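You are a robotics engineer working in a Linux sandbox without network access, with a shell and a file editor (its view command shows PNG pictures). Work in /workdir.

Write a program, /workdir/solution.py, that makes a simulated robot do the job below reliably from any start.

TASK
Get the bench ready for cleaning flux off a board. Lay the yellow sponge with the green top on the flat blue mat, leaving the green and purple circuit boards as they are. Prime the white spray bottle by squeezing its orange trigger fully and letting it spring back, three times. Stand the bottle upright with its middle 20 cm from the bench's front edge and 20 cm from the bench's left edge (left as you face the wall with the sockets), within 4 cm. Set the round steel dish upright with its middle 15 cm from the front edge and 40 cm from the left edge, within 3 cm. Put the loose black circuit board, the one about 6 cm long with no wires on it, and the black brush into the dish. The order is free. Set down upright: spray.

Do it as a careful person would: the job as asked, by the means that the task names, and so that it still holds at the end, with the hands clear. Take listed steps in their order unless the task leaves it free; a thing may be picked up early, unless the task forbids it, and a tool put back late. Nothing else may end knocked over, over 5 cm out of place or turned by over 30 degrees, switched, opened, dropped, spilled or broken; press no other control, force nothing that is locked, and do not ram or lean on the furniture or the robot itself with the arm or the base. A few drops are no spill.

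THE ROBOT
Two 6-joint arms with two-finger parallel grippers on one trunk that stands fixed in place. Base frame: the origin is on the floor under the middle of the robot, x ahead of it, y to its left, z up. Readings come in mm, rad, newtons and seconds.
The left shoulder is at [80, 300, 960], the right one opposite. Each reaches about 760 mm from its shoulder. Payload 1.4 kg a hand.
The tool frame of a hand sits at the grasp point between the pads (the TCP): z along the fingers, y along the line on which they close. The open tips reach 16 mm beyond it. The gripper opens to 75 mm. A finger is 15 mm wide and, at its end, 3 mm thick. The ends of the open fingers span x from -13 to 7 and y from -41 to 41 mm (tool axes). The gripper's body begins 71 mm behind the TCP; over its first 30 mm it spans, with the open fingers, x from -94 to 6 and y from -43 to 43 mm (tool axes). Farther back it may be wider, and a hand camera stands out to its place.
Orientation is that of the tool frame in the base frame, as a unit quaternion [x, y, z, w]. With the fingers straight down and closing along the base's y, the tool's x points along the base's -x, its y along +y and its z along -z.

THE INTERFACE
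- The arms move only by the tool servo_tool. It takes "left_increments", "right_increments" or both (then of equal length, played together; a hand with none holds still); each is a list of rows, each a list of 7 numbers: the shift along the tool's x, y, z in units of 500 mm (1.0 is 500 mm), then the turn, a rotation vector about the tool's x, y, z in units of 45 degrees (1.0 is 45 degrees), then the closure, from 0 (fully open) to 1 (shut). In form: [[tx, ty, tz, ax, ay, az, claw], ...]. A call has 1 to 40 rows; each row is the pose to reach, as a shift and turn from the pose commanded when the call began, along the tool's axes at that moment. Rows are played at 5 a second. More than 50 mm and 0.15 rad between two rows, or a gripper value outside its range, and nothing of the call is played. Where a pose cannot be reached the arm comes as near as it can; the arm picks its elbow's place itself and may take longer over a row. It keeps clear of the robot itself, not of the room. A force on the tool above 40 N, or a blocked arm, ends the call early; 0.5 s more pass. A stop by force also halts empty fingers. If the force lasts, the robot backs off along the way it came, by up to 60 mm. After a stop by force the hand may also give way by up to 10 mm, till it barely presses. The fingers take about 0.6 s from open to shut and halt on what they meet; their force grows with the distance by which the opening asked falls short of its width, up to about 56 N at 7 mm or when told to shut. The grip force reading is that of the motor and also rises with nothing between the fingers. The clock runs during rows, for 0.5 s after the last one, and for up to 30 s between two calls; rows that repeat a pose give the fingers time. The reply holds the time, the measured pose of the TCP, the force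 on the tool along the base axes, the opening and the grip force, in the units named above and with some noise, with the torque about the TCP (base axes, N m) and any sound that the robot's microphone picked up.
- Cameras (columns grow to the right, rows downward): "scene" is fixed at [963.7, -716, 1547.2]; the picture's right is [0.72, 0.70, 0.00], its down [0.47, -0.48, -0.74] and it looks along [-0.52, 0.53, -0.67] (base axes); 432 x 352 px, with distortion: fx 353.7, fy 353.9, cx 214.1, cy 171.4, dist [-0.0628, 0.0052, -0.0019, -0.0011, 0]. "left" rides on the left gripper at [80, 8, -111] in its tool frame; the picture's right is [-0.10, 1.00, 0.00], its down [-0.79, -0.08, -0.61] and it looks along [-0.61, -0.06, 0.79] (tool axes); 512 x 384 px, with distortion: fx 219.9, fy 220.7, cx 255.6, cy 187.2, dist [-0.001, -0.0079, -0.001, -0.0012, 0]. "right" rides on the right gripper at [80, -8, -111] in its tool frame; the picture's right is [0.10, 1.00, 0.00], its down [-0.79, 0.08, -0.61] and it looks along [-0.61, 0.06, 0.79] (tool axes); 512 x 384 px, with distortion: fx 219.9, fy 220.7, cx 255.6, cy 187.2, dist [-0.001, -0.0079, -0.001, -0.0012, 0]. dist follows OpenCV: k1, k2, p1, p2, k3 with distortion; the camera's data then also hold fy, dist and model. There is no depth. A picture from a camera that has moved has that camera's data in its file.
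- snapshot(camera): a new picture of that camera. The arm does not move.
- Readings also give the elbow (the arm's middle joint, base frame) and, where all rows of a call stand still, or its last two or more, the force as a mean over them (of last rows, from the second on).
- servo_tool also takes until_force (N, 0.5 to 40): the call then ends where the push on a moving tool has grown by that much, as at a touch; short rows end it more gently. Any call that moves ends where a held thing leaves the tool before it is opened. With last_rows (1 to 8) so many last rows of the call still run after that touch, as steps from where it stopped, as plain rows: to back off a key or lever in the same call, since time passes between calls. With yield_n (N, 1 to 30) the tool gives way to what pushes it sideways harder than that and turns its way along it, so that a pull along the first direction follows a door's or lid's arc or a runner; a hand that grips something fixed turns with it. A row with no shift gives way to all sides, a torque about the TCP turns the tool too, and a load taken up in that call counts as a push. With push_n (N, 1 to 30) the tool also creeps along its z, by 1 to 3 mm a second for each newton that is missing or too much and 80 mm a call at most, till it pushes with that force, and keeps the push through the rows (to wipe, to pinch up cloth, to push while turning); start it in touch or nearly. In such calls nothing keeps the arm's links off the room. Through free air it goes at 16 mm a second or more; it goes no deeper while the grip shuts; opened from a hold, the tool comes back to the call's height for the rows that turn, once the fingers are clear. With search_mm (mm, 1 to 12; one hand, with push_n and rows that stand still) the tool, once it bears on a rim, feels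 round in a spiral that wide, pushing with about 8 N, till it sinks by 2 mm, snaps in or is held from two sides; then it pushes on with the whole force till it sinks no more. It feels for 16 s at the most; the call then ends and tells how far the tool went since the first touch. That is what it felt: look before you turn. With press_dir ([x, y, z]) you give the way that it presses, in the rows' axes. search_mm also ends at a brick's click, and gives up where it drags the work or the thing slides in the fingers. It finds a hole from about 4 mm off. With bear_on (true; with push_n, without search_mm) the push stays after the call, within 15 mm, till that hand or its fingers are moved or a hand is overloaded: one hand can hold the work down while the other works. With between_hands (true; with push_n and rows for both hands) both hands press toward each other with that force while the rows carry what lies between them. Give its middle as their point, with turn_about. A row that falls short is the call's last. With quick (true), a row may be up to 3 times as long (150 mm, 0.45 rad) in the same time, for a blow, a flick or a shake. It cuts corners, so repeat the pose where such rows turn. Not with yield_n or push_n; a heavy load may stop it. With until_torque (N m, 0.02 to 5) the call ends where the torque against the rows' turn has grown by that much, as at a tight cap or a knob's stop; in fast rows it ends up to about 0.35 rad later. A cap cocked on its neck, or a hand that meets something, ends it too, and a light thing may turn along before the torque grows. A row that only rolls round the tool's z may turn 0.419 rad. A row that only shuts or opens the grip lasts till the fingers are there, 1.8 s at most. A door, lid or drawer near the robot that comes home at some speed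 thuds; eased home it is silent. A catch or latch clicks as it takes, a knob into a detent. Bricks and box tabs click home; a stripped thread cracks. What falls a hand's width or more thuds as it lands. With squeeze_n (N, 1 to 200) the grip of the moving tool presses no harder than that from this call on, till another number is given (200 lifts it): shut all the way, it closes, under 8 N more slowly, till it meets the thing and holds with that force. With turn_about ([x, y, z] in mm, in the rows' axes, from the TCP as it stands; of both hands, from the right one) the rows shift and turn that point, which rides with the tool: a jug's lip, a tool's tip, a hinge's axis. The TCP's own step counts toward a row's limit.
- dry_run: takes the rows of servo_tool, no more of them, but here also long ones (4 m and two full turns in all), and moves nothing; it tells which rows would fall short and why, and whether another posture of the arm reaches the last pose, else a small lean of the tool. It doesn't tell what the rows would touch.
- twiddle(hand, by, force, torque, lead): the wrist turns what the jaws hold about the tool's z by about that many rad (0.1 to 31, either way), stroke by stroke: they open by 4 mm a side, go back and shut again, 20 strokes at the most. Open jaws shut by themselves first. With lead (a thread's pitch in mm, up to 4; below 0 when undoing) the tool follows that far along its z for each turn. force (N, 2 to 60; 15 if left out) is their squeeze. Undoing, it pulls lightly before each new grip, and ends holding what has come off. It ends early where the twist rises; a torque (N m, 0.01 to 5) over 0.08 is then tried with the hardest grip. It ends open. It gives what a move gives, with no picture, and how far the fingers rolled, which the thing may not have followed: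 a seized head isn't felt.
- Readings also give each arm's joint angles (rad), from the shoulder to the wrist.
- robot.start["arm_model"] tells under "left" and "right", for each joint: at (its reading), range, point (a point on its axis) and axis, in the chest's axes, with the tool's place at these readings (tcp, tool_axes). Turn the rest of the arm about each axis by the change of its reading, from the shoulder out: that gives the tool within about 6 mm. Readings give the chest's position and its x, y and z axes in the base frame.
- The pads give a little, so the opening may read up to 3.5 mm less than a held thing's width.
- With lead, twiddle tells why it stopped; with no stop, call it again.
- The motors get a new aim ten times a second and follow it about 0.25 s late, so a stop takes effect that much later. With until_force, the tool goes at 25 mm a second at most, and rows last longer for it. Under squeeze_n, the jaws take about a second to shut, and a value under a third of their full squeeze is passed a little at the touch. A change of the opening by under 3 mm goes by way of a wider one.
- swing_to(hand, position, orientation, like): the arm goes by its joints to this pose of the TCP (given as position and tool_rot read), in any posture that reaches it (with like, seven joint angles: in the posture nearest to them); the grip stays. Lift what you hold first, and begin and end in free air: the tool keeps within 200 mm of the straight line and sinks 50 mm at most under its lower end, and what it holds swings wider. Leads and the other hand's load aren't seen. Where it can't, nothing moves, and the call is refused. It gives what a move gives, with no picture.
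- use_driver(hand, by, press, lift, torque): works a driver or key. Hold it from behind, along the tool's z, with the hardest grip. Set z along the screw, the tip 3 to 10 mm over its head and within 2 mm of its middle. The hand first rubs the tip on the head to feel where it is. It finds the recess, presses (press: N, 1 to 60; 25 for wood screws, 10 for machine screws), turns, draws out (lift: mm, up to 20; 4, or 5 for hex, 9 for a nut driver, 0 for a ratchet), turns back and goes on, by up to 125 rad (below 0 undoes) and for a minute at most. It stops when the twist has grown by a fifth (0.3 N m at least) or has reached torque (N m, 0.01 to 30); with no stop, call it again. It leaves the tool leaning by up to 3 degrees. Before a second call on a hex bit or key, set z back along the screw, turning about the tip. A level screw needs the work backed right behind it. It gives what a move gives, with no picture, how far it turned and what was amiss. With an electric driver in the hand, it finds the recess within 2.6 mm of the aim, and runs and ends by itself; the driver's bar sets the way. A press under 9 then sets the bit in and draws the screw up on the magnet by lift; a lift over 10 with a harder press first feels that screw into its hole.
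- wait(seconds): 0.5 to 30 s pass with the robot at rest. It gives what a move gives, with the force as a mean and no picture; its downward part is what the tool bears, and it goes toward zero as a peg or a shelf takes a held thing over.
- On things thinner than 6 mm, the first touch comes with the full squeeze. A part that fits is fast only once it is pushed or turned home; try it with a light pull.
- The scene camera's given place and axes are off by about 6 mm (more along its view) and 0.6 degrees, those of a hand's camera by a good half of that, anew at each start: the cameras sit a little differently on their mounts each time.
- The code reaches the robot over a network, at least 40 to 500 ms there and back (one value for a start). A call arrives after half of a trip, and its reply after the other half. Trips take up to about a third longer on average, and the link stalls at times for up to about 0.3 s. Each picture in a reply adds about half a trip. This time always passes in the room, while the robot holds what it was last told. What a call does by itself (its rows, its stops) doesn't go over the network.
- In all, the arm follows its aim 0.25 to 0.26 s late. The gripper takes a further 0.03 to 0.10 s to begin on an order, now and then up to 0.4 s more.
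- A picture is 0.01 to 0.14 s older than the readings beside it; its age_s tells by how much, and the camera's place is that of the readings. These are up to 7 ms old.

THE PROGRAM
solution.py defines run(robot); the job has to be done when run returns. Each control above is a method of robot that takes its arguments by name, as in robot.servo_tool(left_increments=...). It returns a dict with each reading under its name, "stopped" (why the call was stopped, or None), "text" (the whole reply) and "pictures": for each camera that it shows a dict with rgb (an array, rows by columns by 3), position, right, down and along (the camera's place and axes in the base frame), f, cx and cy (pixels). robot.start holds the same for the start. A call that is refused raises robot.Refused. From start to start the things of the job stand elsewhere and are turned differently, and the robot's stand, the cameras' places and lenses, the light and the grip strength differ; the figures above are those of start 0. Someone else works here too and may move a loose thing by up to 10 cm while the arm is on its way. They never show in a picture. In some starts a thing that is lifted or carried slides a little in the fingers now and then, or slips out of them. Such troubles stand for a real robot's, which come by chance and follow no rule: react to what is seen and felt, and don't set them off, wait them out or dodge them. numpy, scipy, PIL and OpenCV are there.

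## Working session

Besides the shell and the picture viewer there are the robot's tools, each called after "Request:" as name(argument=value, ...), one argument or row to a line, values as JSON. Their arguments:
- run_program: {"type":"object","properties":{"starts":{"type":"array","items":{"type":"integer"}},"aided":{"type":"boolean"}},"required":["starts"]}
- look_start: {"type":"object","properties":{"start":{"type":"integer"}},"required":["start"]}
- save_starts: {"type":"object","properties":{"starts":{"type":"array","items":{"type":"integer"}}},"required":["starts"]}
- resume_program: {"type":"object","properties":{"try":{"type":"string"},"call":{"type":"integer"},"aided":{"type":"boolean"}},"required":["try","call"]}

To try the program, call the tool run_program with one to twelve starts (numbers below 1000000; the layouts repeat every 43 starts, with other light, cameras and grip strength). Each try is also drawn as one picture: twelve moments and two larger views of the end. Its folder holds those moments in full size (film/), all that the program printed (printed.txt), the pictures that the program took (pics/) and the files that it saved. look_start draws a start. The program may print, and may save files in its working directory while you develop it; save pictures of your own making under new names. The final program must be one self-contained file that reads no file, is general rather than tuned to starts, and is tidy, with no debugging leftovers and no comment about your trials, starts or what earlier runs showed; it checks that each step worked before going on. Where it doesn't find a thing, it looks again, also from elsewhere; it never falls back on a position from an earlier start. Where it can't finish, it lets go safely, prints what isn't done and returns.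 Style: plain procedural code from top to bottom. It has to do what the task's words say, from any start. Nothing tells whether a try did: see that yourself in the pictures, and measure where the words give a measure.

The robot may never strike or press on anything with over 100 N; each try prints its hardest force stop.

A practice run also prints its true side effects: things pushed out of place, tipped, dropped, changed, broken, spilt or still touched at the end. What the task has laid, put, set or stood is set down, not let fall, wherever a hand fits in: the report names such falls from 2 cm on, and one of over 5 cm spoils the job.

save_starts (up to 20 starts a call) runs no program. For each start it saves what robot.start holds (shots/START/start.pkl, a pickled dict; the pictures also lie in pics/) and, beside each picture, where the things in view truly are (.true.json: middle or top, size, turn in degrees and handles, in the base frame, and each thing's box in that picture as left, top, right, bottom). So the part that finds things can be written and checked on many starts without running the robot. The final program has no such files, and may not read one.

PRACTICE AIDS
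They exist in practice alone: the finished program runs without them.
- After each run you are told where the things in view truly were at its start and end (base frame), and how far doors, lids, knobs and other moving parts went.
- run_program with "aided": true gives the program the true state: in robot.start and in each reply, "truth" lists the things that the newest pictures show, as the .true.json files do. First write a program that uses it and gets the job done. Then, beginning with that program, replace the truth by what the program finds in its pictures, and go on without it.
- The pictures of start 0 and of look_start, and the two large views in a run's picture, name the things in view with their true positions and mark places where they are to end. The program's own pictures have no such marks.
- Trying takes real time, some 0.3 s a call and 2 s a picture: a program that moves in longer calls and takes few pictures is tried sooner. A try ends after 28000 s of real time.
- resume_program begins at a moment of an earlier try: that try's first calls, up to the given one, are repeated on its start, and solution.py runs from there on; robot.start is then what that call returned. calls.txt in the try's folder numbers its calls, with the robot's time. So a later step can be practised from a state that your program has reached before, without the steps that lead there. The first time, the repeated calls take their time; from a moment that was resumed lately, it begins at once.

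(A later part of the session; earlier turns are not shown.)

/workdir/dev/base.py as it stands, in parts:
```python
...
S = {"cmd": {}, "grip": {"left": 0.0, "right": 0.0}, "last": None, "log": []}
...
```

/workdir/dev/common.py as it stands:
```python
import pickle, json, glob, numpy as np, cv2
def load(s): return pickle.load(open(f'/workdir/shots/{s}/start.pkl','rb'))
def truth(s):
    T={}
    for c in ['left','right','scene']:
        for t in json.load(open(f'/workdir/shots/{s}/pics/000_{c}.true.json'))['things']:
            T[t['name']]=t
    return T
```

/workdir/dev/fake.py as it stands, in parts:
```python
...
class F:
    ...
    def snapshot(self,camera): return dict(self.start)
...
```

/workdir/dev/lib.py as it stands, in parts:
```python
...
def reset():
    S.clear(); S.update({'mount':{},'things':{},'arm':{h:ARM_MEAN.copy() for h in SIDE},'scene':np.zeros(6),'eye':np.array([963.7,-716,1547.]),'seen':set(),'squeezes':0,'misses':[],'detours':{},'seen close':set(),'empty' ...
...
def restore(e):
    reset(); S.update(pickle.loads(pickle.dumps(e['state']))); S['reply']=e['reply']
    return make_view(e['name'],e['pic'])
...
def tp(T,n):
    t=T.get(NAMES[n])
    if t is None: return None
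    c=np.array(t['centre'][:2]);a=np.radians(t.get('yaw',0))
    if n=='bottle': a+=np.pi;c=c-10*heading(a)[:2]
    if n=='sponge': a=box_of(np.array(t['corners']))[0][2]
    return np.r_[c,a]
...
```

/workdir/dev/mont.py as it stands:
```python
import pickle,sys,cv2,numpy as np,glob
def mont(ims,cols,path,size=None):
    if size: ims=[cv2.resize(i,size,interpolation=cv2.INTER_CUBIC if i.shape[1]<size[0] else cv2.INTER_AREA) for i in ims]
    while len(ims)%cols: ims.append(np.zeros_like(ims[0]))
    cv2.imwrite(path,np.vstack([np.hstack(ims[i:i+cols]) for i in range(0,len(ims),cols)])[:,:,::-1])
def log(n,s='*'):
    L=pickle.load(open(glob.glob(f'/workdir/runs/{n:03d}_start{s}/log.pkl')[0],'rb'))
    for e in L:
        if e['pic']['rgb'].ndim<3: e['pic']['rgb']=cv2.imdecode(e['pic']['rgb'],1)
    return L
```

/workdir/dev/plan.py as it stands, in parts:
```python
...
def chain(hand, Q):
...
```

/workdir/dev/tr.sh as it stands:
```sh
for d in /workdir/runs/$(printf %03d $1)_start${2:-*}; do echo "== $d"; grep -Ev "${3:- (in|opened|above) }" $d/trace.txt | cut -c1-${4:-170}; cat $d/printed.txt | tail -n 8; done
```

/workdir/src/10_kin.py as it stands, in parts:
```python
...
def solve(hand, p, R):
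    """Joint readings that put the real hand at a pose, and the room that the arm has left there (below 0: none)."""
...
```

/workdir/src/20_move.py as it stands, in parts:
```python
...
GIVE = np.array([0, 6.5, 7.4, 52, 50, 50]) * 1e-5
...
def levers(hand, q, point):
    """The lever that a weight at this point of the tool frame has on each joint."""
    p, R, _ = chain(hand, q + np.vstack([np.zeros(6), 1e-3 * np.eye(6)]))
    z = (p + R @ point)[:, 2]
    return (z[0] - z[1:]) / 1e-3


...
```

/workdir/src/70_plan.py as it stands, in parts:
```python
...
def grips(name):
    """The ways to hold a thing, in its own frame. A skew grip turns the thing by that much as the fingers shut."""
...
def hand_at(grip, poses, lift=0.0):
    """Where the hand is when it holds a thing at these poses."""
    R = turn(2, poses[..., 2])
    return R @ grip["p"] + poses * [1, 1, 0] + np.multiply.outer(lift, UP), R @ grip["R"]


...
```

```bash
cd /workdir; sh dev/tr.sh 17 2 'XXXX' 200 | grep -n -A22 'move sponge' | head -80; ls runs/017_start2 runs/017_start2/film; cat dev/tags.py dev/show.py
```

```text
6:111 move sponge left [517.8  67.5   2.9] [649.3  93.7   3.3] 4.78 0.70 64 29.00
7-142 hover sponge [ 4.2 -3.1  0. ]
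8-149 hover sponge [ 0.4 -3.  -0. ]
9-156 grip True 58.10 2.50 [ 0.5 -2.3  1.5]
10-157   lifted [ 1.8 -1.9  2.3] [ 0.1  0.7 -2.3]
11-160   seg [-0.1 -1.6  1. ] 58.10 [595.  80. 859.] sponge [603.  77. 844.] yNone tNone
12-162   seg [-2.9 -0.5 -5.1] 58.10 [641.  92. 853.] sponge [649.  90. 836.] yNone tNone
13-163 carried True 58.10 [ 1.3 -1.7  0.9]
14-166 above [ 1.3 -1.3 -4.1] [-2.7  1.3  0.3]
15-167 settled [-0.8  1.1 -0.6] [ 1.1 -1.2 -1.9]
16-169 down [ 3.4 -0.1  6. ] [ 8.  -2.4 -0.1]
17-170 opened [2.9 0.1 6.1] [-1.8  0.7 -0.9]
18-183 check bottle [-8.  2.] z912 t0 | dish [-8.  3.] z821 t0 | board [-4.  1.] z806 t0 | brush [-7.  3.] z805 t7 | sponge [-4.  0.] z820 tNone
19-183 move bottle left [427.2 210.3   3.1] [528.1 102.7   3.1] 1.38 0.60 22 33.00
20-202 fit [-0.8  1.6 -0. ] 0.9252093
21-206 fit [ 0.1 -0.1 -0. ] 0.9337034
22-214 grip True 23.70 56.00 [-0.1 -0.2 -0.5]
23-216   borne [ 0.7 -0.4  0.9] [-3.4 -0.2 -4.8]
24-218   lifted [ 2.1 -0.5 -0.2] [-4.5  2.2 -8.1]
25-220   seg [ 1.2 -0.4  0.7] 23.70 [ 518.  114. 1042.] bottle [519. 113. 946.] y0.0 t0
26-221   seg [ 2.7 -1.9  1. ] 23.70 [ 531.  101. 1042.] bottle [533. 100. 946.] y0.0 t0
27-223 carried True 23.70 [-1.1  0.5 -2.4]
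28-225 above [-0.4  0.1 -1.7] [ 7.9 -3.1 -1. ]
runs/017_start2:
calls.txt
film
film.png
joints.txt
log.pkl
pics
printed.txt
solution.py
state.pkl
trace.txt

runs/017_start2/film:
00_0s.png
01_22s.png
02_54s.png
03_103s.png
04_140s.png
05_174s.png
06_218s.png
07_258s.png
08_320s.png
09_405s.png
10_479s.png
11_521s.png
from lib import *
L=log(int(sys.argv[1]),int(sys.argv[2]));lo,hi=map(float,sys.argv[3:5])
print(' '.join(f"{i}@{e['reply']['t']:.0f}:{e['name'][0]}:{e['tag']}," for i,e in enumerate(L) if lo<=e['reply']['t']<=hi))
from lib import *
# python3 show.py run start:index[:thing] ...
run=int(sys.argv[1]);ims=[]
for a in sys.argv[2:]:
    a=a.split(':');L=log(run,int(a[0]));e=L[int(a[1])];v=restore(e);T={t['name']:t for t in e['truth'] or []}
    im=cv2.resize(img(v),(512,384)) if v['name']=='scene' and len(a)<3 else img(v)
    if len(a)>2:
        n=a[2];p=S['things'].get(n);c=project(v,np.r_[p[:2],BENCH+(185 if n=='bottle' else 15)]);k=2 if v['name']!='scene' else 4
        im=img(v,k);draw(im,v,n,p,k);w,h=200,150
        x,y=np.clip((c*k).astype(int),[w,h],[im.shape[1]-w,im.shape[0]-h]);im=im[y-h:y+h,x-w:x+w].copy()
    im=cv2.resize(im,(400,300),interpolation=cv2.INTER_AREA);cv2.putText(im,':'.join(a[:2])+' '+str(e['tag']),(3,14),0,0.45,(255,0,255));ims.append(im)
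while len(ims)%3: ims.append(0*ims[0])
cv2.imwrite('a.png',np.vstack([np.hstack(ims[i:i+3]) for i in range(0,len(ims),3)])[...,::-1])
```

```bash
cd /workdir; cat dev/lib.py; cd dev; python3 tags.py 17 2 135 185; awk '$1>160 && $1<180' ../runs/017_start2/joints.txt | cut -c1-220; for s in 0 2 8 10 11 12 13 24; do echo $s; grep -A16 'move sponge' ../runs/017_start$s/trace.txt | grep -E 'move sponge|down|opened|grip' ; done
```

```text
import os; os.environ['OMP_NUM_THREADS']='1'; os.environ['OPENBLAS_NUM_THREADS']='1'
import glob,sys,time,pickle,json
sys.path.insert(0,'/workdir/dev')
from common import load,truth
from mont import mont,log
for f in sorted(glob.glob('/workdir/src/[0-9]*.py')): exec(compile(open(f).read(),f,'exec'))
np.set_printoptions(precision=2,suppress=True,linewidth=200)
def reset():
    S.clear(); S.update({'mount':{},'things':{},'arm':{h:ARM_MEAN.copy() for h in SIDE},'scene':np.zeros(6),'eye':np.array([963.7,-716,1547.]),'seen':set(),'squeezes':0,'misses':[],'detours':{},'seen close':set(),'empty':[],'urgent':None,'doubt':set(),'calibrated':True})
def tbench(s):
    B=truth(s).get('bench left corner',{'top':[500,70]})['top'];return np.array([B[0]-170,B[1]+230,0])
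def tpose(t): return np.array([*t['centre'][:2],np.radians(t['yaw'])])
def dots(im,uv,k=1,col=(255,0,0)):
    for p in np.reshape(uv,(-1,2)):
        cv2.circle(im,(int(round((p[0]+.5)*k-.5)),int(round((p[1]+.5)*k-.5))),1,col,-1)
def img(v,k=1): return cv2.resize(np.clip(v['rgb'],0,255).astype(np.uint8),None,fx=k,fy=k,interpolation=cv2.INTER_CUBIC)
def restore(e):
    reset(); S.update(pickle.loads(pickle.dumps(e['state']))); S['reply']=e['reply']
    return make_view(e['name'],e['pic'])
def state(n,s): return pickle.load(open(f'/workdir/runs/{n:03d}_start{s}/state.pkl','rb'))
def recal(n,s):
    L=log(n,s);st=state(n,s);reset();S['mount']=st['mount'];S['things']=st['things'];S['reply']=L[0]['reply']
    vs=[make_view(e['name'],e['pic']) for e in L if e['tag']=='cal']
    S['mat']=find_mat(vs[-1]);S['bench']=find_front(vs[-1],S['mat'])
    t=time.time();print(calibrate(vs[-1],vs[:-1]),time.time()-t,S['mat'],S['bench'])
    return L
def plane(v,o,a,b,ra,rb,k=4,gain=1.2):
    A,B=np.meshgrid(np.arange(*ra,1/k),np.arange(*rb,1/k)[::-1]);P=o+A[...,None]*a+B[...,None]*b
    im=np.clip(sample(v['rgb'],project(v,P))*gain,0,255).astype(np.uint8).copy()
    for x in range(ra[0],ra[1],10):
        for z in range(rb[0],rb[1],10): cv2.circle(im,(int((x-ra[0])*k),int((rb[1]-z)*k)),1,(0,0,255),-1)
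        if x%20==0: cv2.putText(im,str(x),(int((x-ra[0])*k)-8,im.shape[0]-4),0,0.4,(255,0,0))
    for z in range(rb[0],rb[1],20): cv2.putText(im,str(z),(0,int((rb[1]-z)*k)+4),0,0.4,(255,0,0))
    return im
NAMES={"bottle":"flux remover spray","dish":"parts dish","board":"spare controller board","brush":"flux brush","sponge":"sponge","green":"green power board","purple":"purple pasted board"}
def tp(T,n):
    t=T.get(NAMES[n])
    if t is None: return None
    c=np.array(t['centre'][:2]);a=np.radians(t.get('yaw',0))
    if n=='bottle': a+=np.pi;c=c-10*heading(a)[:2]
    if n=='sponge': a=box_of(np.array(t['corners']))[0][2]
    return np.r_[c,a]
def perr(n,p,t):
    d=p-t;d[2]=0 if n=='dish' else np.degrees(wrap(d[2],2*np.pi if n in('bottle','brush') else np.pi));return d
def draw(im,v,n,pose,k=1):
    if n=='dish': dots(im,project(v,np.r_[pose[:2],RIM_TOP]+RIM*heading(np.arange(40)*np.pi/20)),k);return
    for part,sh in MODELS[n][0]:
        h=cv2.convexHull(np.round(((project(v,placed(part,pose))+.5)*k-.5)*4).astype(np.int32));cv2.polylines(im,[h],True,(255,0,0) if sh else (0,0,255),1,cv2.LINE_AA,2)
def use(n,s):
    L=log(n,s);st=state(n,s);reset();S.update(st);return L
def mk(e):
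    S['reply']=e['reply'];return make_view(e['name'],e['pic'])
def true_world(s):
    reset();T=truth(s);S['bench']=tbench(s)*1.0;S['mat']=tpose(T['blue heat-proof board']);S['squeezes']=0;S['misses']=[];S['seen']=set(NAMES);S['detours']={}
    for n in NAMES:
        if tp(T,n) is not None: S['things'][n]=tp(T,n)
    m=S['mat']
    S['things']['green']=placed(np.array([-40.,0,0]),m)+[0,0,m[2]+0.1];S['things']['purple']=placed(np.array([65.,-10,0]),m)+[0,0,m[2]-0.14]
def share(p):
    x,y=grid(np.linspace(-46,46,24),np.linspace(-31,31,17));return (outside(placed(np.c_[x,y,0*x],p),S['mat'],(0,130,70,0))<0).mean()
def report(*a): print(*a)
22@142:l:hover 0.6 sponge, 23@149:l:hover 0 sponge, 24@163:l:held sponge, 25@174:l:left sponge, 26@183:s:review,
161.8 l n6 [395,1118,686,669,1900,542] [-39,282,-536,287,71,102] [-40,288,-531,298,66,103] [1,-1,17,-4,-5,-1] [-1000,1000,-1000,1000,1000,1000] [1,-4,0,-6,0,0] [-2.9,-0.5,-5.1]
163.0 l n2 [395,1118,686,669,1900,542] [0,0,0,0,0,0] [0,5,-26,3,4,4] [1,4,-9,-1,-1,3] [-1000,1000,-1000,1000,1000,1000] [1,-4,-13,-2,4,0] [1.3,-1.7,0.9]
164.4 l n2 [395,1118,686,669,1900,542] [0,0,0,0,0,0] [0,0,-3,2,0,0] [1,4,-12,1,-1,3] [-1000,999,-932,925,1000,1000] [1,-4,-13,-2,4,0] [1.5,-1.8,1.9]
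165.7 l n3 [395,1119,747,607,1900,542] [0,1,61,-62,0,0] [0,12,61,-66,2,0] [1,15,-12,-3,1,3] [-948,1000,1000,-1000,1000,1000] [1,-4,-13,-2,4,0] [1.3,-1.3,-4.1]
167.2 l n2 [395,1119,747,607,1900,542] [0,0,0,0,0,0] [-2,-8,-2,19,0,-4] [-1,7,-14,16,1,-1] [-948,-1000,1000,1000,1000,-1000] [1,-9,-5,-1,4,-2] [-0.8,1.1,-0.6]
168.8 l n4 [395,1125,783,565,1900,542] [0,6,36,-42,0,0] [0,-9,51,-70,3,-3] [-1,-8,1,-12,4,-4] [-909,-264,1000,-1000,1000,-981] [1,-9,-5,-1,4,-2] [3.4,-0.1,6.0]
170.1 l n2 [395,1125,783,565,1900,542] [0,0,0,0,0,0] [0,-2,3,0,0,0] [-1,-10,4,-12,4,-4] [-909,-264,1000,-1000,1000,-981] [1,-9,-5,-1,4,-2] [2.9,0.1,6.1]
172.2 l n7 [411,1017,753,709,1909,556] [16,-109,-30,144,9,14] [16,-99,-47,163,7,14] [-1,-1,-13,7,2,-4] [1000,-1000,-1000,1000,1000,1000] [1,-9,-5,-1,4,-2] [1.3,0.5,4.3]
173.1 l n1 [411,1017,753,709,1909,556] [0,0,0,0,0,0] [0,0,0,0,0,0] [-1,-1,-13,7,2,-4] [1000,-1000,-1000,1000,1000,1000] [1,-9,-5,-1,4,-2] [1.3,0.5,4.3]
0
114 move sponge left [507.6  60.5   0.8] [700.9  94.2   0.2] 5.49 0.87 64 29.00
154 grip True 58.10 2.80 [-0.3  0.2 -1.1]
172 down [ 0.4 -1.2  4.4] [-7.3  4.4  1.8]
174 opened [-0.2 -0.9 -0.9] [-5.2  3.  -0.2]
2
111 move sponge left [517.8  67.5   2.9] [649.3  93.7   3.3] 4.78 0.70 64 29.00
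156 grip True 58.10 2.50 [ 0.5 -2.3  1.5]
169 down [ 3.4 -0.1  6. ] [ 8.  -2.4 -0.1]
170 opened [2.9 0.1 6.1] [-1.8  0.7 -0.9]
214 grip True 23.70 56.00 [-0.1 -0.2 -0.5]
8
89 move sponge left [504.1  33.8   2.3] [654.3 152.3   3.5] 5.72 0.70 64 29.00
128 grip True 58.10 2.90 [-0.8  0.1 -1.2]
145 down [1.5 0.4 2. ] [-3.7  1.1  1.3]
146 opened [ 0.3  0.9 -2.6] [ 0.7 -0.6  1. ]
10
124 move sponge left [433.6 -42.    2. ] [601.1  91.2   3.3] 5.24 0.55 64 29.00
170 grip True 58.10 2.30 [-0.2 -1.   0.1]
191 down [0.3 0.8 1.6] [-5.1  3.1  1.8]
193 opened [-1.   1.4 -2.1] [-4.2  2.8  0.8]
11
99 move sponge left [398.6  84.7   2.3] [656.7 138.5   3.3] 4.97 0.70 64 29.00
134 grip True 57.90 2.80 [ 0.7  0.1 -1.6]
155 down [ 1.2 -3.   4.2] [-0.7  0.9  1. ]
156 opened [ 1.2 -2.4  3. ] [-4.2  1.4  0.1]
12
91 move sponge left [361.9  74.9   0.1] [649.8 191.7   0.2] 5.29 0.55 64 29.00
126 grip True 57.80 3.20 [-0.4 -0.5 -2.2]
144 down [ 2.2 -1.2  8.1] [ 2.4 -0.7  1.3]
145 opened [ 2.2 -1.2  8.1] [ 1.8 -1.1  1.6]
13
114 move sponge left [504.4 173.6   0.4] [711.  188.1   0.2] 4.55 0.80 64 29.00
153 grip True 58.00 2.30 [-0.4 -0.5 -1.1]
169 down [ 1.  -0.9  4.3] [-6.6  1.5  0. ]
171 opened [ 1.2 -2.3  5. ] [ 0.1 -0.1 -0.8]
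221 grip True 23.60 58.90 [ 0.1 -0.5  4. ]
24
195 move sponge left [537.4  48.8   2.5] [692.8  95.3   3.3] 5.62 0.87 64 29.00
218 grip True 57.90 2.20 [-0.3  0.   0.6]
233 down [ 2.6 -0.3  3.4] [-10.6   4.4   1.6]
234 opened [ 2.1 -0.   0.2] [-6.5  3.3  1.6]
```

```bash
cd /workdir/dev; python3 show.py 17 2:23:sponge 2:24:sponge 2:25:sponge 2:24 2:25 2:26:sponge; python3 - <<'E'
from lib import *
L=log(17,2)
for i in (23,24,25,26):
    e=L[i];v=restore(e);T={t['name']:t for t in e['truth']}
    print(i,S['things']['sponge'],tp(T,'sponge'),T['sponge']['centre'],S['mat'],tp(T,'green'),S['things']['green'],tp(T,'purple'),S['things']['purple'])
E
sed -n 1,400p ../runs/017_start2/calls.txt | awk 'NR>55 && NR<85' | cut -c1-200
```

```text
23 [522.02  64.44   2.93] [525.    63.    -0.23] [525.0, 63.0, 816.0] [669.84 -18.15  -1.57] [675.    20.    -1.47] [669.47  22.05   1.7 ] [665.   -85.    -1.71] [658.96 -82.43   1.43]
24 [522.45  61.47   2.91] [653.    89.     0.17] [653.0, 89.0, 843.0] [669.84 -18.15  -1.57] [675.    20.    -1.47] [669.47  22.05   1.7 ] [665.   -85.    -1.71] [658.96 -82.43   1.43]
25 [652.56  93.74  -2.96] [635.    82.     0.07] [635.0, 82.0, 821.0] [669.84 -18.15  -1.57] [675.    20.    -1.47] [669.47  22.05   1.7 ] [665.   -85.    -1.71] [658.96 -82.43   1.43]
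26 [631.18  82.45  -3.07] [635.    82.     0.07] [635.0, 82.0, 820.0] [669.84 -18.15  -1.57] None [669.47  22.05   1.7 ] None [658.96 -82.43   1.43]
56 155.8 s servo_tool
57 157.4 s servo_tool
58 159.9 s servo_tool
59 161.8 s servo_tool
60 163.0 s servo_tool
61 163.2 s snapshot
62 164.4 s servo_tool
63 165.7 s servo_tool
64 167.2 s servo_tool
65 168.8 s servo_tool
66 170.1 s servo_tool
67 172.2 s servo_tool
68 173.1 s servo_tool
69 174.0 s swing_to
70 174.2 s snapshot
71 181.9 s servo_tool
72 183.2 s servo_tool
73 183.4 s snapshot
74 193.9 s servo_tool
75 194.1 s snapshot
76 202.5 s servo_tool
77 202.7 s snapshot
78 206.1 s servo_tool
79 206.3 s snapshot
80 209.6 s servo_tool
81 212.1 s servo_tool
82 213.7 s servo_tool
83 215.6 s servo_tool
84 217.5 s servo_tool
```

View /workdir/dev/a.png

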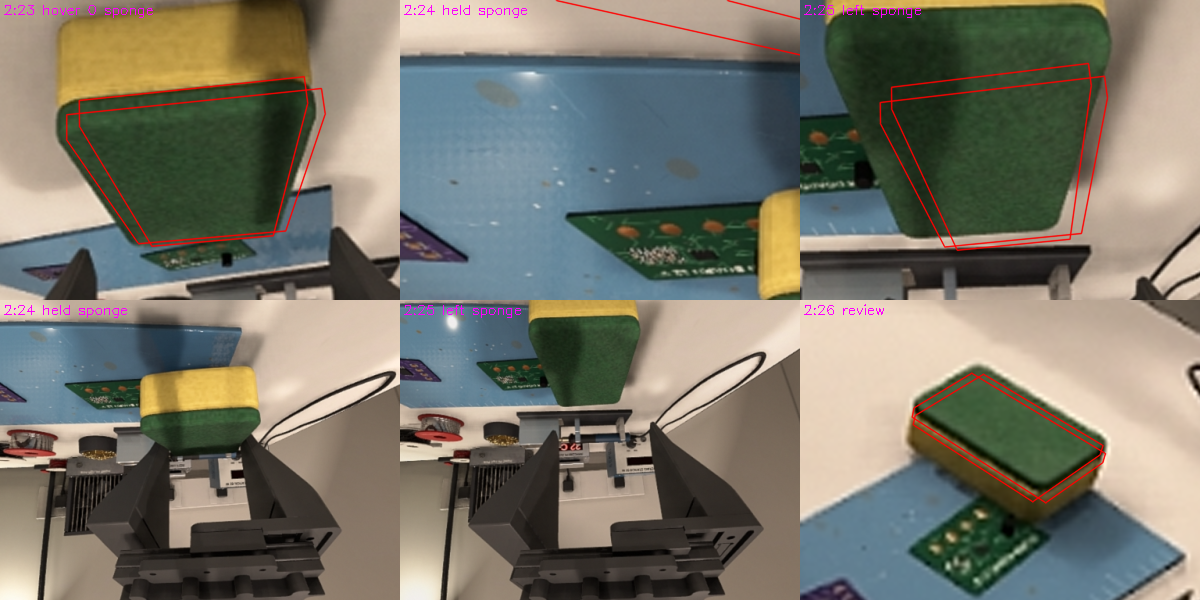

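```bash
cd /workdir; cp solution.py /tmp/sol_dbg.py; cat > solution.py <<'E'
import numpy as np
def run(robot):
    def show(tag, r):
        T={t['name']:t for t in r.get('truth') or []}
        print(tag, r['t'], r['left_grip_width'], r['left_gripper_force'], r['left_position'], T.get('sponge',{}).get('centre'), r['stopped'])
    show('start', robot.start)
    show('snap', robot.snapshot(camera='left'))
    for k in range(3):
        show('wait', robot.wait(seconds=0.5))
    show('snap', robot.snapshot(camera='left'))
E
```

```text
(no output)
```

Request:
resume_program(
  try="runs/017_start2",
  call=66,
  aided=true,
)

```text
start 2: the program crashed; ended at 169 s after 1 calls; force stops 0; side effects: none; picture: runs/018_start2/film.png
truly, at the start (base frame, mm): sponge middle [525.0, 63.0, 816.0]; blue heat-proof board middle [675.0, -20.0, 802.0], turned -90.0 degrees; flux remover spray middle [425.0, 209.0, 912.0], turned -1.0 degrees; flux remover spray trigger middle [394.0, 210.0, 980.0], turned to -0.0 degrees (shut 0.0, open 20.0); parts dish middle [459.0, -210.0, 821.0], turned 130.0 degrees; spare controller board middle [633.0, -193.0, 806.0], turned -21.0 degrees; flux brush middle [498.0, -402.0, 805.0], turned 15.0 degrees
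truly, at the end (base frame, mm): sponge middle [653.0, 91.0, 820.0]; blue heat-proof board middle [675.0, -20.0, 802.0], turned -90.0 degrees; flux remover spray middle [425.0, 209.0, 912.0], turned -1.0 degrees; bench left corner top [500.0, 70.0, 800.0], turned -90.0 degrees; parts dish middle [459.0, -210.0, 821.0], turned 130.0 degrees; spare controller board middle [633.0, -193.0, 806.0], turned -21.0 degrees; flux brush middle [498.0, -402.0, 805.0], turned 15.0 degrees; green power board middle [675.0, 20.0, 809.0], turned -84.0 degrees; soldering iron middle [800.0, 74.0, 840.0], turned -90.0 degrees; iron stand middle [800.0, 70.0, 825.0], turned -90.0 degrees; purple pasted board middle [665.0, -85.0, 806.0], turned -98.0 degrees; iron cord middle [755.0, 252.0, 806.0]; brass wool pot middle [840.0, -70.0, 816.0], turned -90.0 degrees; station heat dial middle [897.0, 195.0, 828.0], turned to -80.0 degrees (shut -80.0, open 80.0); solder reel middle [800.0, -161.0, 814.0], turned -90.0 degrees; station power key middle [905.0, 227.0, 818.0], slid to -0.0 (shut 0.0, open 2.0)
truly, parts that move: flux remover spray trigger turns from 0 (shut) to 20 (open) degrees: -0 at the start, -0 to -0 on the way, -0 at the end; station heat dial turns from -80 (shut) to 80 (open) degrees: -80 at the start, -80 to -80 on the way, -80 at the end; station power key slides from 0 (shut) to 2 (open) mm: -0 at the start, -0 to -0 on the way, -0 at the end
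start 168.2 75.0 0.0 [654.6, 88.2, 845.7] [653.0, 91.0, 820.0] None
Traceback (most recent call last):
  File "solution.py", line 7, in run
    show('snap', robot.snapshot(camera='left'))
    ~~~~^^^^^^^^^^^^^^^^^^^^^^^^^^^^^^^^^^^^^^^
  File "solution.py", line 5, in show
    print(tag, r['t'], r['left_grip_width'], r['left_gripper_force'], r['left_position'], T.get('sponge',{}).get('centre'), r['stopped'])
               ~^^^^^
KeyError: 't'
```

```bash
cd /workdir; cat > solution.py <<'E'
import numpy as np
def run(robot):
    def show(tag, r):
        T={t['name']:t for t in r.get('truth') or []}
        print(tag, r.get('t'), r.get('left_grip_width'), r.get('left_gripper_force'), r.get('left_position'), T.get('sponge',{}).get('centre'), T.get('sponge',{}).get('corners'))
    show('start', robot.start)
    show('snap', robot.snapshot(camera='left'))
    show('wait', robot.wait(seconds=0.5))
    show('snap', robot.snapshot(camera='left'))
E
ls runs/018_start2 runs/018_start2/pics
```

```text
runs/018_start2:
calls.txt
film
film.png
pics
printed.txt
solution.py

runs/018_start2/pics:
086_left.json
086_left.png
```

Request:
resume_program(
  try="runs/017_start2",
  call=67,
  aided=true,
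)

```text
start 2: the program ran to its end; ended at 172 s after 3 calls; force stops 0; side effects: none; picture: runs/019_start2/film.png
truly, at the start (base frame, mm): sponge middle [525.0, 63.0, 816.0]; blue heat-proof board middle [675.0, -20.0, 802.0], turned -90.0 degrees; flux remover spray middle [425.0, 209.0, 912.0], turned -1.0 degrees; flux remover spray trigger middle [394.0, 210.0, 980.0], turned to -0.0 degrees (shut 0.0, open 20.0); parts dish middle [459.0, -210.0, 821.0], turned 130.0 degrees; spare controller board middle [633.0, -193.0, 806.0], turned -21.0 degrees; flux brush middle [498.0, -402.0, 805.0], turned 15.0 degrees
truly, at the end (base frame, mm): sponge middle [653.0, 91.0, 820.0]; blue heat-proof board middle [675.0, -20.0, 802.0], turned -90.0 degrees; flux remover spray middle [425.0, 209.0, 912.0], turned -1.0 degrees; flux remover spray trigger middle [394.0, 210.0, 980.0], turned to -0.0 degrees (shut 0.0, open 20.0); bench left corner top [500.0, 70.0, 800.0], turned -90.0 degrees; parts dish middle [459.0, -210.0, 821.0], turned 130.0 degrees; spare controller board middle [633.0, -193.0, 806.0], turned -21.0 degrees; flux brush middle [498.0, -402.0, 805.0], turned 15.0 degrees; green power board middle [675.0, 20.0, 809.0], turned -84.0 degrees; soldering iron middle [800.0, 74.0, 840.0], turned -90.0 degrees; iron stand middle [800.0, 70.0, 825.0], turned -90.0 degrees; purple pasted board middle [665.0, -85.0, 806.0], turned -98.0 degrees; iron cord middle [755.0, 252.0, 806.0]; brass wool pot middle [840.0, -70.0, 816.0], turned -90.0 degrees; station heat dial middle [897.0, 195.0, 828.0], turned to -80.0 degrees (shut -80.0, open 80.0); solder reel middle [800.0, -161.0, 814.0], turned -90.0 degrees
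truly, parts that move: flux remover spray trigger turns from 0 (shut) to 20 (open) degrees: -0 at the start, -0 to -0 on the way, -0 at the end; station heat dial turns from -80 (shut) to 80 (open) degrees: -80 at the start, -80 to -80 on the way, -80 at the end; hot plate power key slides from 0 (shut) to 2 (open) mm: -0 at the start, -0 to -0 on the way, -0 at the end; station power key slides from 0 (shut) to 2 (open) mm: -0 at the start, -0 to -0 on the way, -0 at the end
start 170.3 75.0 0.0 [637.9, 84.5, 906.1] [653.0, 91.0, 820.0] [[702.0, 69.0, 833.0], [692.0, 128.0, 833.0], [604.0, 113.0, 821.0], [614.0, 54.0, 807.0]]
snap None None None None [653.0, 91.0, 820.0] [[702.0, 69.0, 833.0], [692.0, 128.0, 833.0], [604.0, 113.0, 821.0], [614.0, 54.0, 807.0]]
wait 171.8 75.0 0.1 [638.0, 84.4, 906.3] [653.0, 91.0, 820.0] [[702.0, 69.0, 833.0], [692.0, 128.0, 833.0], [604.0, 113.0, 821.0], [614.0, 54.0, 807.0]]
snap None None None None [653.0, 91.0, 820.0] [[702.0, 69.0, 833.0], [692.0, 128.0, 833.0], [604.0, 113.0, 821.0], [614.0, 54.0, 807.0]]
```

Request:
resume_program(
  try="runs/017_start2",
  call=69,
  aided=true,
)

```text
start 2: the program ran to its end; ended at 174 s after 3 calls; force stops 0; side effects: none; picture: runs/020_start2/film.png
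truly, at the start (base frame, mm): sponge middle [525.0, 63.0, 816.0]; blue heat-proof board middle [675.0, -20.0, 802.0], turned -90.0 degrees; flux remover spray middle [425.0, 209.0, 912.0], turned -1.0 degrees; flux remover spray trigger middle [394.0, 210.0, 980.0], turned to -0.0 degrees (shut 0.0, open 20.0); parts dish middle [459.0, -210.0, 821.0], turned 130.0 degrees; spare controller board middle [633.0, -193.0, 806.0], turned -21.0 degrees; flux brush middle [498.0, -402.0, 805.0], turned 15.0 degrees
truly, at the end (base frame, mm): sponge middle [653.0, 91.0, 820.0]; blue heat-proof board middle [675.0, -20.0, 802.0], turned -90.0 degrees; flux remover spray middle [425.0, 209.0, 912.0], turned -1.0 degrees; flux remover spray trigger middle [394.0, 210.0, 980.0], turned to -0.0 degrees (shut 0.0, open 20.0); bench left corner top [500.0, 70.0, 800.0], turned -90.0 degrees; parts dish middle [459.0, -210.0, 821.0], turned 130.0 degrees; spare controller board middle [633.0, -193.0, 806.0], turned -21.0 degrees; flux brush middle [498.0, -402.0, 805.0], turned 15.0 degrees; green power board middle [675.0, 20.0, 809.0], turned -84.0 degrees; soldering iron middle [800.0, 74.0, 840.0], turned -90.0 degrees; iron stand middle [800.0, 70.0, 825.0], turned -90.0 degrees; purple pasted board middle [665.0, -85.0, 806.0], turned -98.0 degrees; iron cord middle [755.0, 252.0, 806.0]; brass wool pot middle [840.0, -70.0, 816.0], turned -90.0 degrees; station heat dial middle [897.0, 195.0, 828.0], turned to -80.0 degrees (shut -80.0, open 80.0); solder reel middle [800.0, -161.0, 814.0], turned -90.0 degrees
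truly, parts that move: flux remover spray trigger turns from 0 (shut) to 20 (open) degrees: -0 at the start, -0 to -0 on the way, -0 at the end; station heat dial turns from -80 (shut) to 80 (open) degrees: -80 at the start, -80 to -80 on the way, -80 at the end; hot plate power key slides from 0 (shut) to 2 (open) mm: -0 at the start, -0 to -0 on the way, -0 at the end; station power key slides from 0 (shut) to 2 (open) mm: -0 at the start, -0 to -0 on the way, -0 at the end
start 172.1 75.0 0.0 [637.3, 84.8, 899.8] [653.0, 91.0, 820.0] [[702.0, 69.0, 833.0], [692.0, 128.0, 833.0], [604.0, 113.0, 821.0], [614.0, 54.0, 807.0]]
snap None None None None [653.0, 91.0, 820.0] [[702.0, 69.0, 833.0], [692.0, 128.0, 833.0], [604.0, 113.0, 821.0], [614.0, 54.0, 807.0]]
wait 173.7 75.0 0.1 [637.1, 85.0, 899.4] [653.0, 91.0, 820.0] [[702.0, 69.0, 833.0], [692.0, 128.0, 833.0], [604.0, 113.0, 821.0], [614.0, 54.0, 807.0]]
snap None None None None [653.0, 91.0, 820.0] [[702.0, 69.0, 833.0], [692.0, 128.0, 833.0], [604.0, 113.0, 821.0], [614.0, 54.0, 807.0]]
```

```bash
cd /workdir; python3 - <<'E'
from PIL import Image
im=Image.open('runs/017_start2/film/05_174s.png');print(im.size)
E
cat runs/017_start2/printed.txt; diff <(head -70 runs/017_start2/calls.txt) <(head -70 runs/020_start2/calls.txt) | head -20; cat runs/020_start2/calls.txt | head; ls runs/017_start2/pics | sed -n 30,50p
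```

```text
(640, 400)
All done.
66,70c66,70
< 66 170.1 s servo_tool
< 67 172.2 s servo_tool
< 68 173.1 s servo_tool
< 69 174.0 s swing_to
< 70 174.2 s snapshot
---
> 66 168.2 s servo_tool
> 67 170.3 s servo_tool
> 68 171.2 s servo_tool
> 69 172.1 s swing_to
> 70 172.3 s snapshot
1 5.4 s servo_tool
2 8.1 s servo_tool
3 8.3 s snapshot
4 9.8 s snapshot
5 21.7 s snapshot
6 31.1 s servo_tool
7 31.2 s snapshot
8 35.5 s servo_tool
9 35.7 s snapshot
10 39.6 s servo_tool
032_right.png
036_right.json
036_right.png
038_right.json
038_right.png
041_right.json
041_right.png
043_right.json
043_right.png
046_right.json
046_right.png
048_right.json
048_right.png
051_right.json
051_right.png
053_right.json
053_right.png
056_scene.json
056_scene.png
057_scene.json
057_scene.png
```

View /workdir/runs/017_start2/film/05_174s.png

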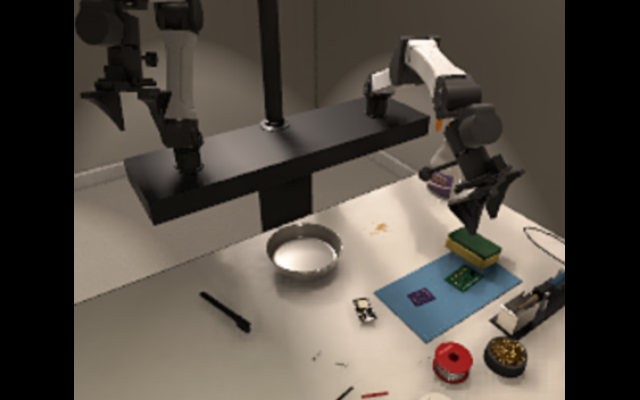

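```bash
cd /workdir; grep -c stopped runs/01[67]_*/trace.txt; grep -h 'move bottle' runs/01[4-7]_*/trace.txt | cut -c1-120; f=$(grep -l stopped runs/017_*/trace.txt); echo $f; grep -B12 -A14 stopped $f | cut -c1-200
```

```text
runs/016_start11/trace.txt:0
runs/016_start14/trace.txt:0
runs/016_start24/trace.txt:0
runs/016_start25/trace.txt:0
runs/016_start28/trace.txt:0
runs/016_start7/trace.txt:10
runs/017_start0/trace.txt:0
runs/017_start10/trace.txt:0
runs/017_start11/trace.txt:0
runs/017_start12/trace.txt:1
runs/017_start13/trace.txt:0
runs/017_start2/trace.txt:0
runs/017_start24/trace.txt:0
runs/017_start8/trace.txt:0
169 move bottle right [433.4 300.6   1.5] [414.2 289.9   0.5] 2.29 1.40 22 33.00
282 move bottle left [415.5 293.9   0.5] [521.7 209.3   5.2] 1.05 0.60 22 33.00
167 move bottle right [513.4 225.8   1.4] [586.2 149.    1.3] 1.22 1.40 22 33.00
318 move bottle left [584.7 241.2   4.5] [577.3 163.4   4.5] 3.11 1.35 31 33.00
97 move bottle right [435.6 264.    6.1] [ 457.2 -297.7    5.8] 8.67 1.35 31 71.00
312 move bottle right [ 684.5 -440.8    3.6] [532.9 203.5   3.4] 2.75 1.40 22 42.00
614 move bottle right [ 690.4 -699.6    0.7] [528.1 197.2   1.6] 2.97 1.50 31 71.00
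781 move bottle right [ 692.2 -700.2    0.7] [528.1 197.2   1.6] 3.77 1.50 31 71.00
995 move bottle right [ 693.2 -703.8    0.7] [528.1 197.2   1.6] 4.57 1.50 31 83.00
152 move bottle left [619.1 317.8   1.3] [575.7 200.1   1.3] 2.81 1.35 31 33.00
106 move bottle right [441.2 296.4   4.9] [ 582.1 -160.6    4.7] 8.38 1.50 31 33.00
214 move bottle right [435.8 302.3   4.9] [ 582.1 -160.6    4.7] 9.21 1.50 31 33.00
323 move bottle right [433.6 308.1   4.9] [ 582.1 -160.6    4.7] 10.09 1.50 31 33.00
158 move bottle left [554.4 244.    1.6] [527.4 143.5   1.3] 2.85 1.35 31 33.00
332 move bottle right [ 694.1 -485.4   -1.8] [528.7 153.3   4.7] 2.83 1.35 31 42.00
160 move bottle left [432.4 300.4   1.6] [521.5 208.9   5.2] 4.03 0.80 22 33.00
170 move bottle left [431.6 296.3   1.6] [526.5 200.2   2.1] 2.82 0.80 22 33.00
92 move bottle right [549.8 159.8   0.2] [ 584.3 -352.3    0. ] 6.80 1.40 22 61.00
229 move bottle right [ 585.8 -349.1   -0. ] [567.5  98.3   1. ] 1.08 1.20 22 61.00
397 move bottle right [ 743.  -131.     1.3] [568.7  97.8   1.3] 2.81 1.35 31 33.00
98 move bottle left [435.8 263.7   6.2] [ 417.4 -297.3    5.8] 8.14 1.40 22 71.00
231 move bottle right [ 410.5 -290.7    5.7] [525.7 198.2   1. ] 1.24 1.20 22 71.00
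194 move bottle left [423.4 247.6   4.4] [535.  150.5   2.1] 2.37 0.80 22 33.00
176 move bottle right [441.  297.7   4.9] [532.9 209.4   4.5] 2.11 1.40 22 33.00
286 move bottle right [516.3 245.2   4.5] [532.9 209.4   4.5] 2.31 1.40 22 33.00
187 move bottle left [628.2 255.9   1. ] [569.4  99.7   0.5] 1.65 1.00 22 33.00
205 move bottle left [406.1 162.4   2.8] [484.3 102.7   3.4] 1.14 0.60 22 33.00
220 move bottle left [407.7 168.9   5.4] [474.7 100.1   0.3] 0.92 0.60 22 33.00
238 move bottle left [407.3 159.4   2.8] [484.3 102.7   3.4] 1.94 0.60 22 33.00
172 move bottle left [555.5 243.6   1.6] [531.4 144.2   2.1] 2.39 0.80 22 33.00
161 move bottle right [516.3 261.7   1.4] [527.7 197.    1.3] 1.77 1.40 22 33.00
184 move bottle left [480.3 298.4   2.1] [588.1 192.2   2.1] 0.82 0.80 22 33.00
183 move bottle left [427.2 210.3   3.1] [528.1 102.7   3.1] 1.38 0.60 22 33.00
97 move bottle right [550.8 160.4   0.2] [ 585.  -352.1    0. ] 6.79 1.40 22 61.00
245 move bottle right [ 579.2 -346.7   -0. ] [568.6  98.5   1. ] 1.08 1.20 22 61.00
158 move bottle left [501.8 223.3   0.6] [527.6 155.4   0.5] 0.88 0.80 22 33.00
runs/017_start12/trace.txt
135   seg [-2.4 -0.3 -1.2] 57.90 [606. 136. 858.] sponge [623. 137. 844.] yNone tNone
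137   seg [-0.8 -0.9 -0.5] 57.90 [634. 188. 859.] sponge [651. 188. 845.] yNone tNone
137 carried True 57.90 [-0.8 -0.9 -0.5]
140 above [-2.  -0.4 -4.6] [-3.3  0.4  0.2]
143 settled [-0.7 -0.5 -0.2] [ 8.2 -3.  -0.6]
144 down [ 2.2 -1.2  8.1] [ 2.4 -0.7  1.3]
145 opened [ 2.2 -1.2  8.1] [ 1.8 -1.1  1.6]
161 check bottle [-1.  1.] z912 t0 | dish [-1.  0.] z821 t0 | board [ 0. -3.] z806 t0 | brush [-2.  1.] z805 t7 | sponge [ 1. -0.] z820 tNone
161 move bottle right [516.3 261.7   1.4] [527.7 197.    1.3] 1.77 1.40 22 33.00
187 fit [2.7 1.8 0. ] 0.94062513
193 fit [2.8 0.6 0. ] 0.9436568
201 grip True 24.00 54.70 [ 0.7 -0.6  1.2]
204 stopped: stopped in row 7 (right hand): the arm was blocked; the commanded pose is now the measured one
204   borne [2.1 0.2 1. ] [ 0.2 -0.5 -0.2]
206   lifted [3.  1.1 0.5] [-5.6 -7.3 -7.4]
209   seg [ 5.1  1.7 -2.5] 24.00 [ 533.  199. 1038.] bottle [535. 208. 940.] y-105.0 t1
212 carried True 23.90 [-0.3 -1.4  2.1]
216 above [ 0.2 -0.8  5.2] [-2.4 -1.9 -4.4]
218 settled [ 0.1 -0.5  0. ] [ 8.6  7.1 -2.5]
220 down [0.1 0.2 2.8] [-5.  -3.5 -4.7]
224 opened [0.7 0.6 0.6] [-1.2 -0.7  0.2]
236 check bottle [1. 2.] z912 t0 | dish [-1.  0.] z821 t0 | board [-0. -3.] z806 t0 | brush [-2.  1.] z805 t7 | sponge [ 1. -0.] z820 tNone
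236 prime left 1.50
272 fit [ 0.5  2.1 -0. ] 0.92561746
279 fit [ 0.3 -0.7  0. ] 0.9172734
290 trigger 51.00 31.20 [20.] [-0.3 -1.5 -2.1]
291   half 59.70 8.40 [3.6]
```

```bash
cd /workdir/dev; cat > g1.py <<'E'
from lib import *
import re
reset()
def give(hand,grip,pose):
    q=solve(hand,*hand_at(grip,pose,20.0))[0]
    at=-(grip["p"]*[1,1,0])@grip["R"]
    c=q-GIVE*levers(hand,q,at)
    a,b=chain(hand,q),chain(hand,c)
    return Rotation.from_matrix(a[1].T@b[1]).magnitude(),np.linalg.norm(a[0]-b[0])
for f in sorted(glob.glob('/workdir/runs/01[67]_*/trace.txt')):
    txt=open(f).read()
    for l in txt.split('\n'):
        if 'move bottle' in l:
            x=re.sub(r'[\[\]]',' ',l).split();hand=x[3];v=list(map(float,x[4:]));s,g=np.array(v[:3]),np.array(v[3:6]);tilt,w=v[7],v[8]
            c=[gr for gr in grips('bottle') if abs(np.arccos(-gr['R'][2,2])-tilt)<0.01 and gr['width']==w and not gr['skew']]
            gr=max(c,key=lambda gr:min(solve(hand,*hand_at(gr,s))[1],solve(hand,*hand_at(gr,g))[1]))
            print(f[14:26],hand,tilt,w,np.array(give(hand,gr,s)),np.array(give(hand,gr,g)),txt.count('stopped'))
E
python3 g1.py; grep -E 'stopped|move bottle|lifted|seg|carried|down' ../runs/016_start7/trace.txt | sed -n 5,45p | cut -c1-110
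```

```text
016_start11/ left 1.35 31.0 [ 0.18 54.86] [ 0.18 56.72] 0
016_start11/ right 1.35 31.0 [ 0.19 70.64] [ 0.17 57.76] 0
016_start14/ left 0.8 22.0 [ 0.04 16.53] [ 0.1  29.23] 0
016_start14/ left 0.8 22.0 [ 0.05 16.58] [ 0.11 30.69] 0
016_start24/ right 1.4 22.0 [ 0.18 62.52] [ 0.19 61.53] 0
016_start24/ right 1.2 22.0 [ 0.18 58.27] [ 0.18 63.08] 0
016_start24/ right 1.35 31.0 [ 0.19 71.28] [ 0.15 51.61] 0
016_start25/ left 1.4 22.0 [ 0.18 54.24] [ 0.18 64.9 ] 0
016_start25/ right 1.2 22.0 [ 0.13 33.7 ] [ 0.18 68.56] 0
016_start28/ left 0.8 22.0 [ 0.06 16.97] [ 0.11 33.6 ] 0
016_start7/t right 1.4 22.0 [ 0.16 55.68] [ 0.18 64.89] 20
016_start7/t right 1.4 22.0 [ 0.18 67.97] [ 0.18 64.89] 20
017_start0/t left 1.0 22.0 [ 0.1  32.26] [ 0.12 37.5 ] 0
017_start10/ left 0.6 22.0 [ 0.1  28.11] [ 0.1  27.24] 0
017_start10/ left 0.6 22.0 [ 0.09 25.15] [ 0.09 26.26] 0
017_start10/ left 0.6 22.0 [ 0.1  28.19] [ 0.1  27.24] 0
017_start11/ left 0.8 22.0 [ 0.06 20.87] [ 0.11 33.81] 0
017_start12/ right 1.4 22.0 [ 0.18 67.  ] [ 0.18 65.58] 2
017_start13/ left 0.8 22.0 [ 0.09 23.97] [ 0.11 33.12] 0
017_start2/t left 0.6 22.0 [ 0.1  27.88] [ 0.11 32.13] 0
017_start24/ right 1.4 22.0 [ 0.18 62.64] [ 0.19 61.59] 0
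017_start24/ right 1.2 22.0 [ 0.18 57.85] [ 0.18 63.14] 0
017_start8/t left 0.8 22.0 [ 0.11 30.42] [ 0.11 32.01] 0
151   seg [-0.6  2.5  5.1] 57.90 [690. -40. 904.] sponge [685. -36. 850.] yNone tNone
154 carried True 57.90 [-0.8  1.  -3.9]
163 down [ 2.4 -0.1  6.2] [-4.1 -0.3  0.9]
176 move bottle right [441.  297.7   4.9] [532.9 209.4   4.5] 2.11 1.40 22 33.00
222   lifted [ 0.9 -1.2 -0.2] [-10.1 -11.9  -7.8]
225   seg [ 2.4 -0.9 -4.3] 23.70 [ 509.  233. 1037.] bottle [503. 222. 937.] y78.0 t1
228 stopped: stopped in row 7 (right hand): the arm was blocked; the commanded pose is now the measured one
233 stopped: stopped in row 20 (right hand): the arm was blocked; the commanded pose is now the measured one
238 carried False 23.70 [-0.6  1.5 28.1]
240   lifted [ 0.2  1.9 32.3] [ 7.2  6.7 -1.9]
242 stopped: stopped in row 4 (right hand): the arm was blocked; the commanded pose is now the measured one
251 stopped: stopped in row 3 (right hand): the arm was blocked; the commanded pose is now the measured one
253 stopped: stopped in row 5 (right hand): the arm was blocked; the commanded pose is now the measured one
258 stopped: stopped in row 19 (right hand): the arm was blocked; the commanded pose is now the measured one
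263 stopped: stopped in row 19 (right hand): the arm was blocked; the commanded pose is now the measured one
268 stopped: stopped in row 17 (right hand): the arm was blocked; the commanded pose is now the measured one
270 down [2.8 3.9 9.8] [ 7.4  6.2 -3.3]
286 move bottle right [516.3 245.2   4.5] [532.9 209.4   4.5] 2.31 1.40 22 33.00
322 stopped: stopped in row 7 (right hand): the arm was blocked; the commanded pose is now the measured one
325 stopped: stopped in row 8 (right hand): the arm was blocked; the commanded pose is now the measured one
325   lifted [ -1.2  -5.9 -30.1] [ 1.2  0.6 -1.8]
335   seg [ 2.6  1.9 -5.6] 23.90 [ 536.  211. 1035.] bottle [531. 202. 937.] y75.0 t0
338 carried True 23.90 [-0.7  1.5  0.6]
344 down [-2.9  1.3  4.6] [ 0.6 -0.8 -6.7]
503   lifted [ 2.3 -2.   2.1] [ 3.2 -5.  -5.3]
505   seg [ 1.8 -1.3  0.1] 4.40 [411.  -2. 865.] dish [461. -47. 848.] y2.0 t4
507   seg [-0.1  0.3 -0.2] 4.40 [432.  57. 865.] dish [480.  10. 847.] y0.0 t4
507 carried True 4.40 [-0.1  0.3 -0.2]
516 down [ 1.2 -0.7  4.6] [-0.6  0.3  0.7]
560   lifted [-1.2 -0.6 -1. ] [-0.2 -0.4 -3.1]
562   seg [-1.7 -0.  -1.1] 28.30 [ 535. -212.  839.] board [ 534. -207.  827.] y61.0 t0
565   seg [-0.5 -2.1 -1. ] 28.30 [ 504. -109.  877.] board [ 505. -105.  865.] y52.0 t0
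567   seg [-1.8 -1.6 -0.8] 28.30 [472.  -4. 865.] dish [482.  10. 821.] y0.0 t0 board [474.  -1. 854.] y43.0 t
569   seg [-1.  -0.2 -0.4] 28.30 [461.  37. 877.] dish [482.  10. 821.] y0.0 t0 board [464.  38. 866.] y40.0 t
569 carried True 28.30 [-1.  -0.2 -0.4]
574 down [ 0.1 -0.1  1.3] [0.8 0.5 2.6]
632   lifted [-0.9  1.5 -2.5] [ 0.4 -0.5 -1.8]
635   seg [-0.1  0.9 -1.3] 9.50 [ 478. -301.  839.] brush [ 475. -298.  824.] y75.0 t7
638   seg [-1.3  0.1 -1.2] 9.50 [ 478. -188.  841.] brush [ 475. -187.  826.] y66.0 t7
640   seg [-0.8 -0.6 -0.3] 9.50 [479. -74. 878.] brush [478. -74. 863.] y57.0 t6
643   seg [-1.8 -1.4 -1.2] 9.50 [479.  10. 877.] dish [482.  10. 821.] y0.0 t0 board [464.  38. 820.] y40.0 t0
```

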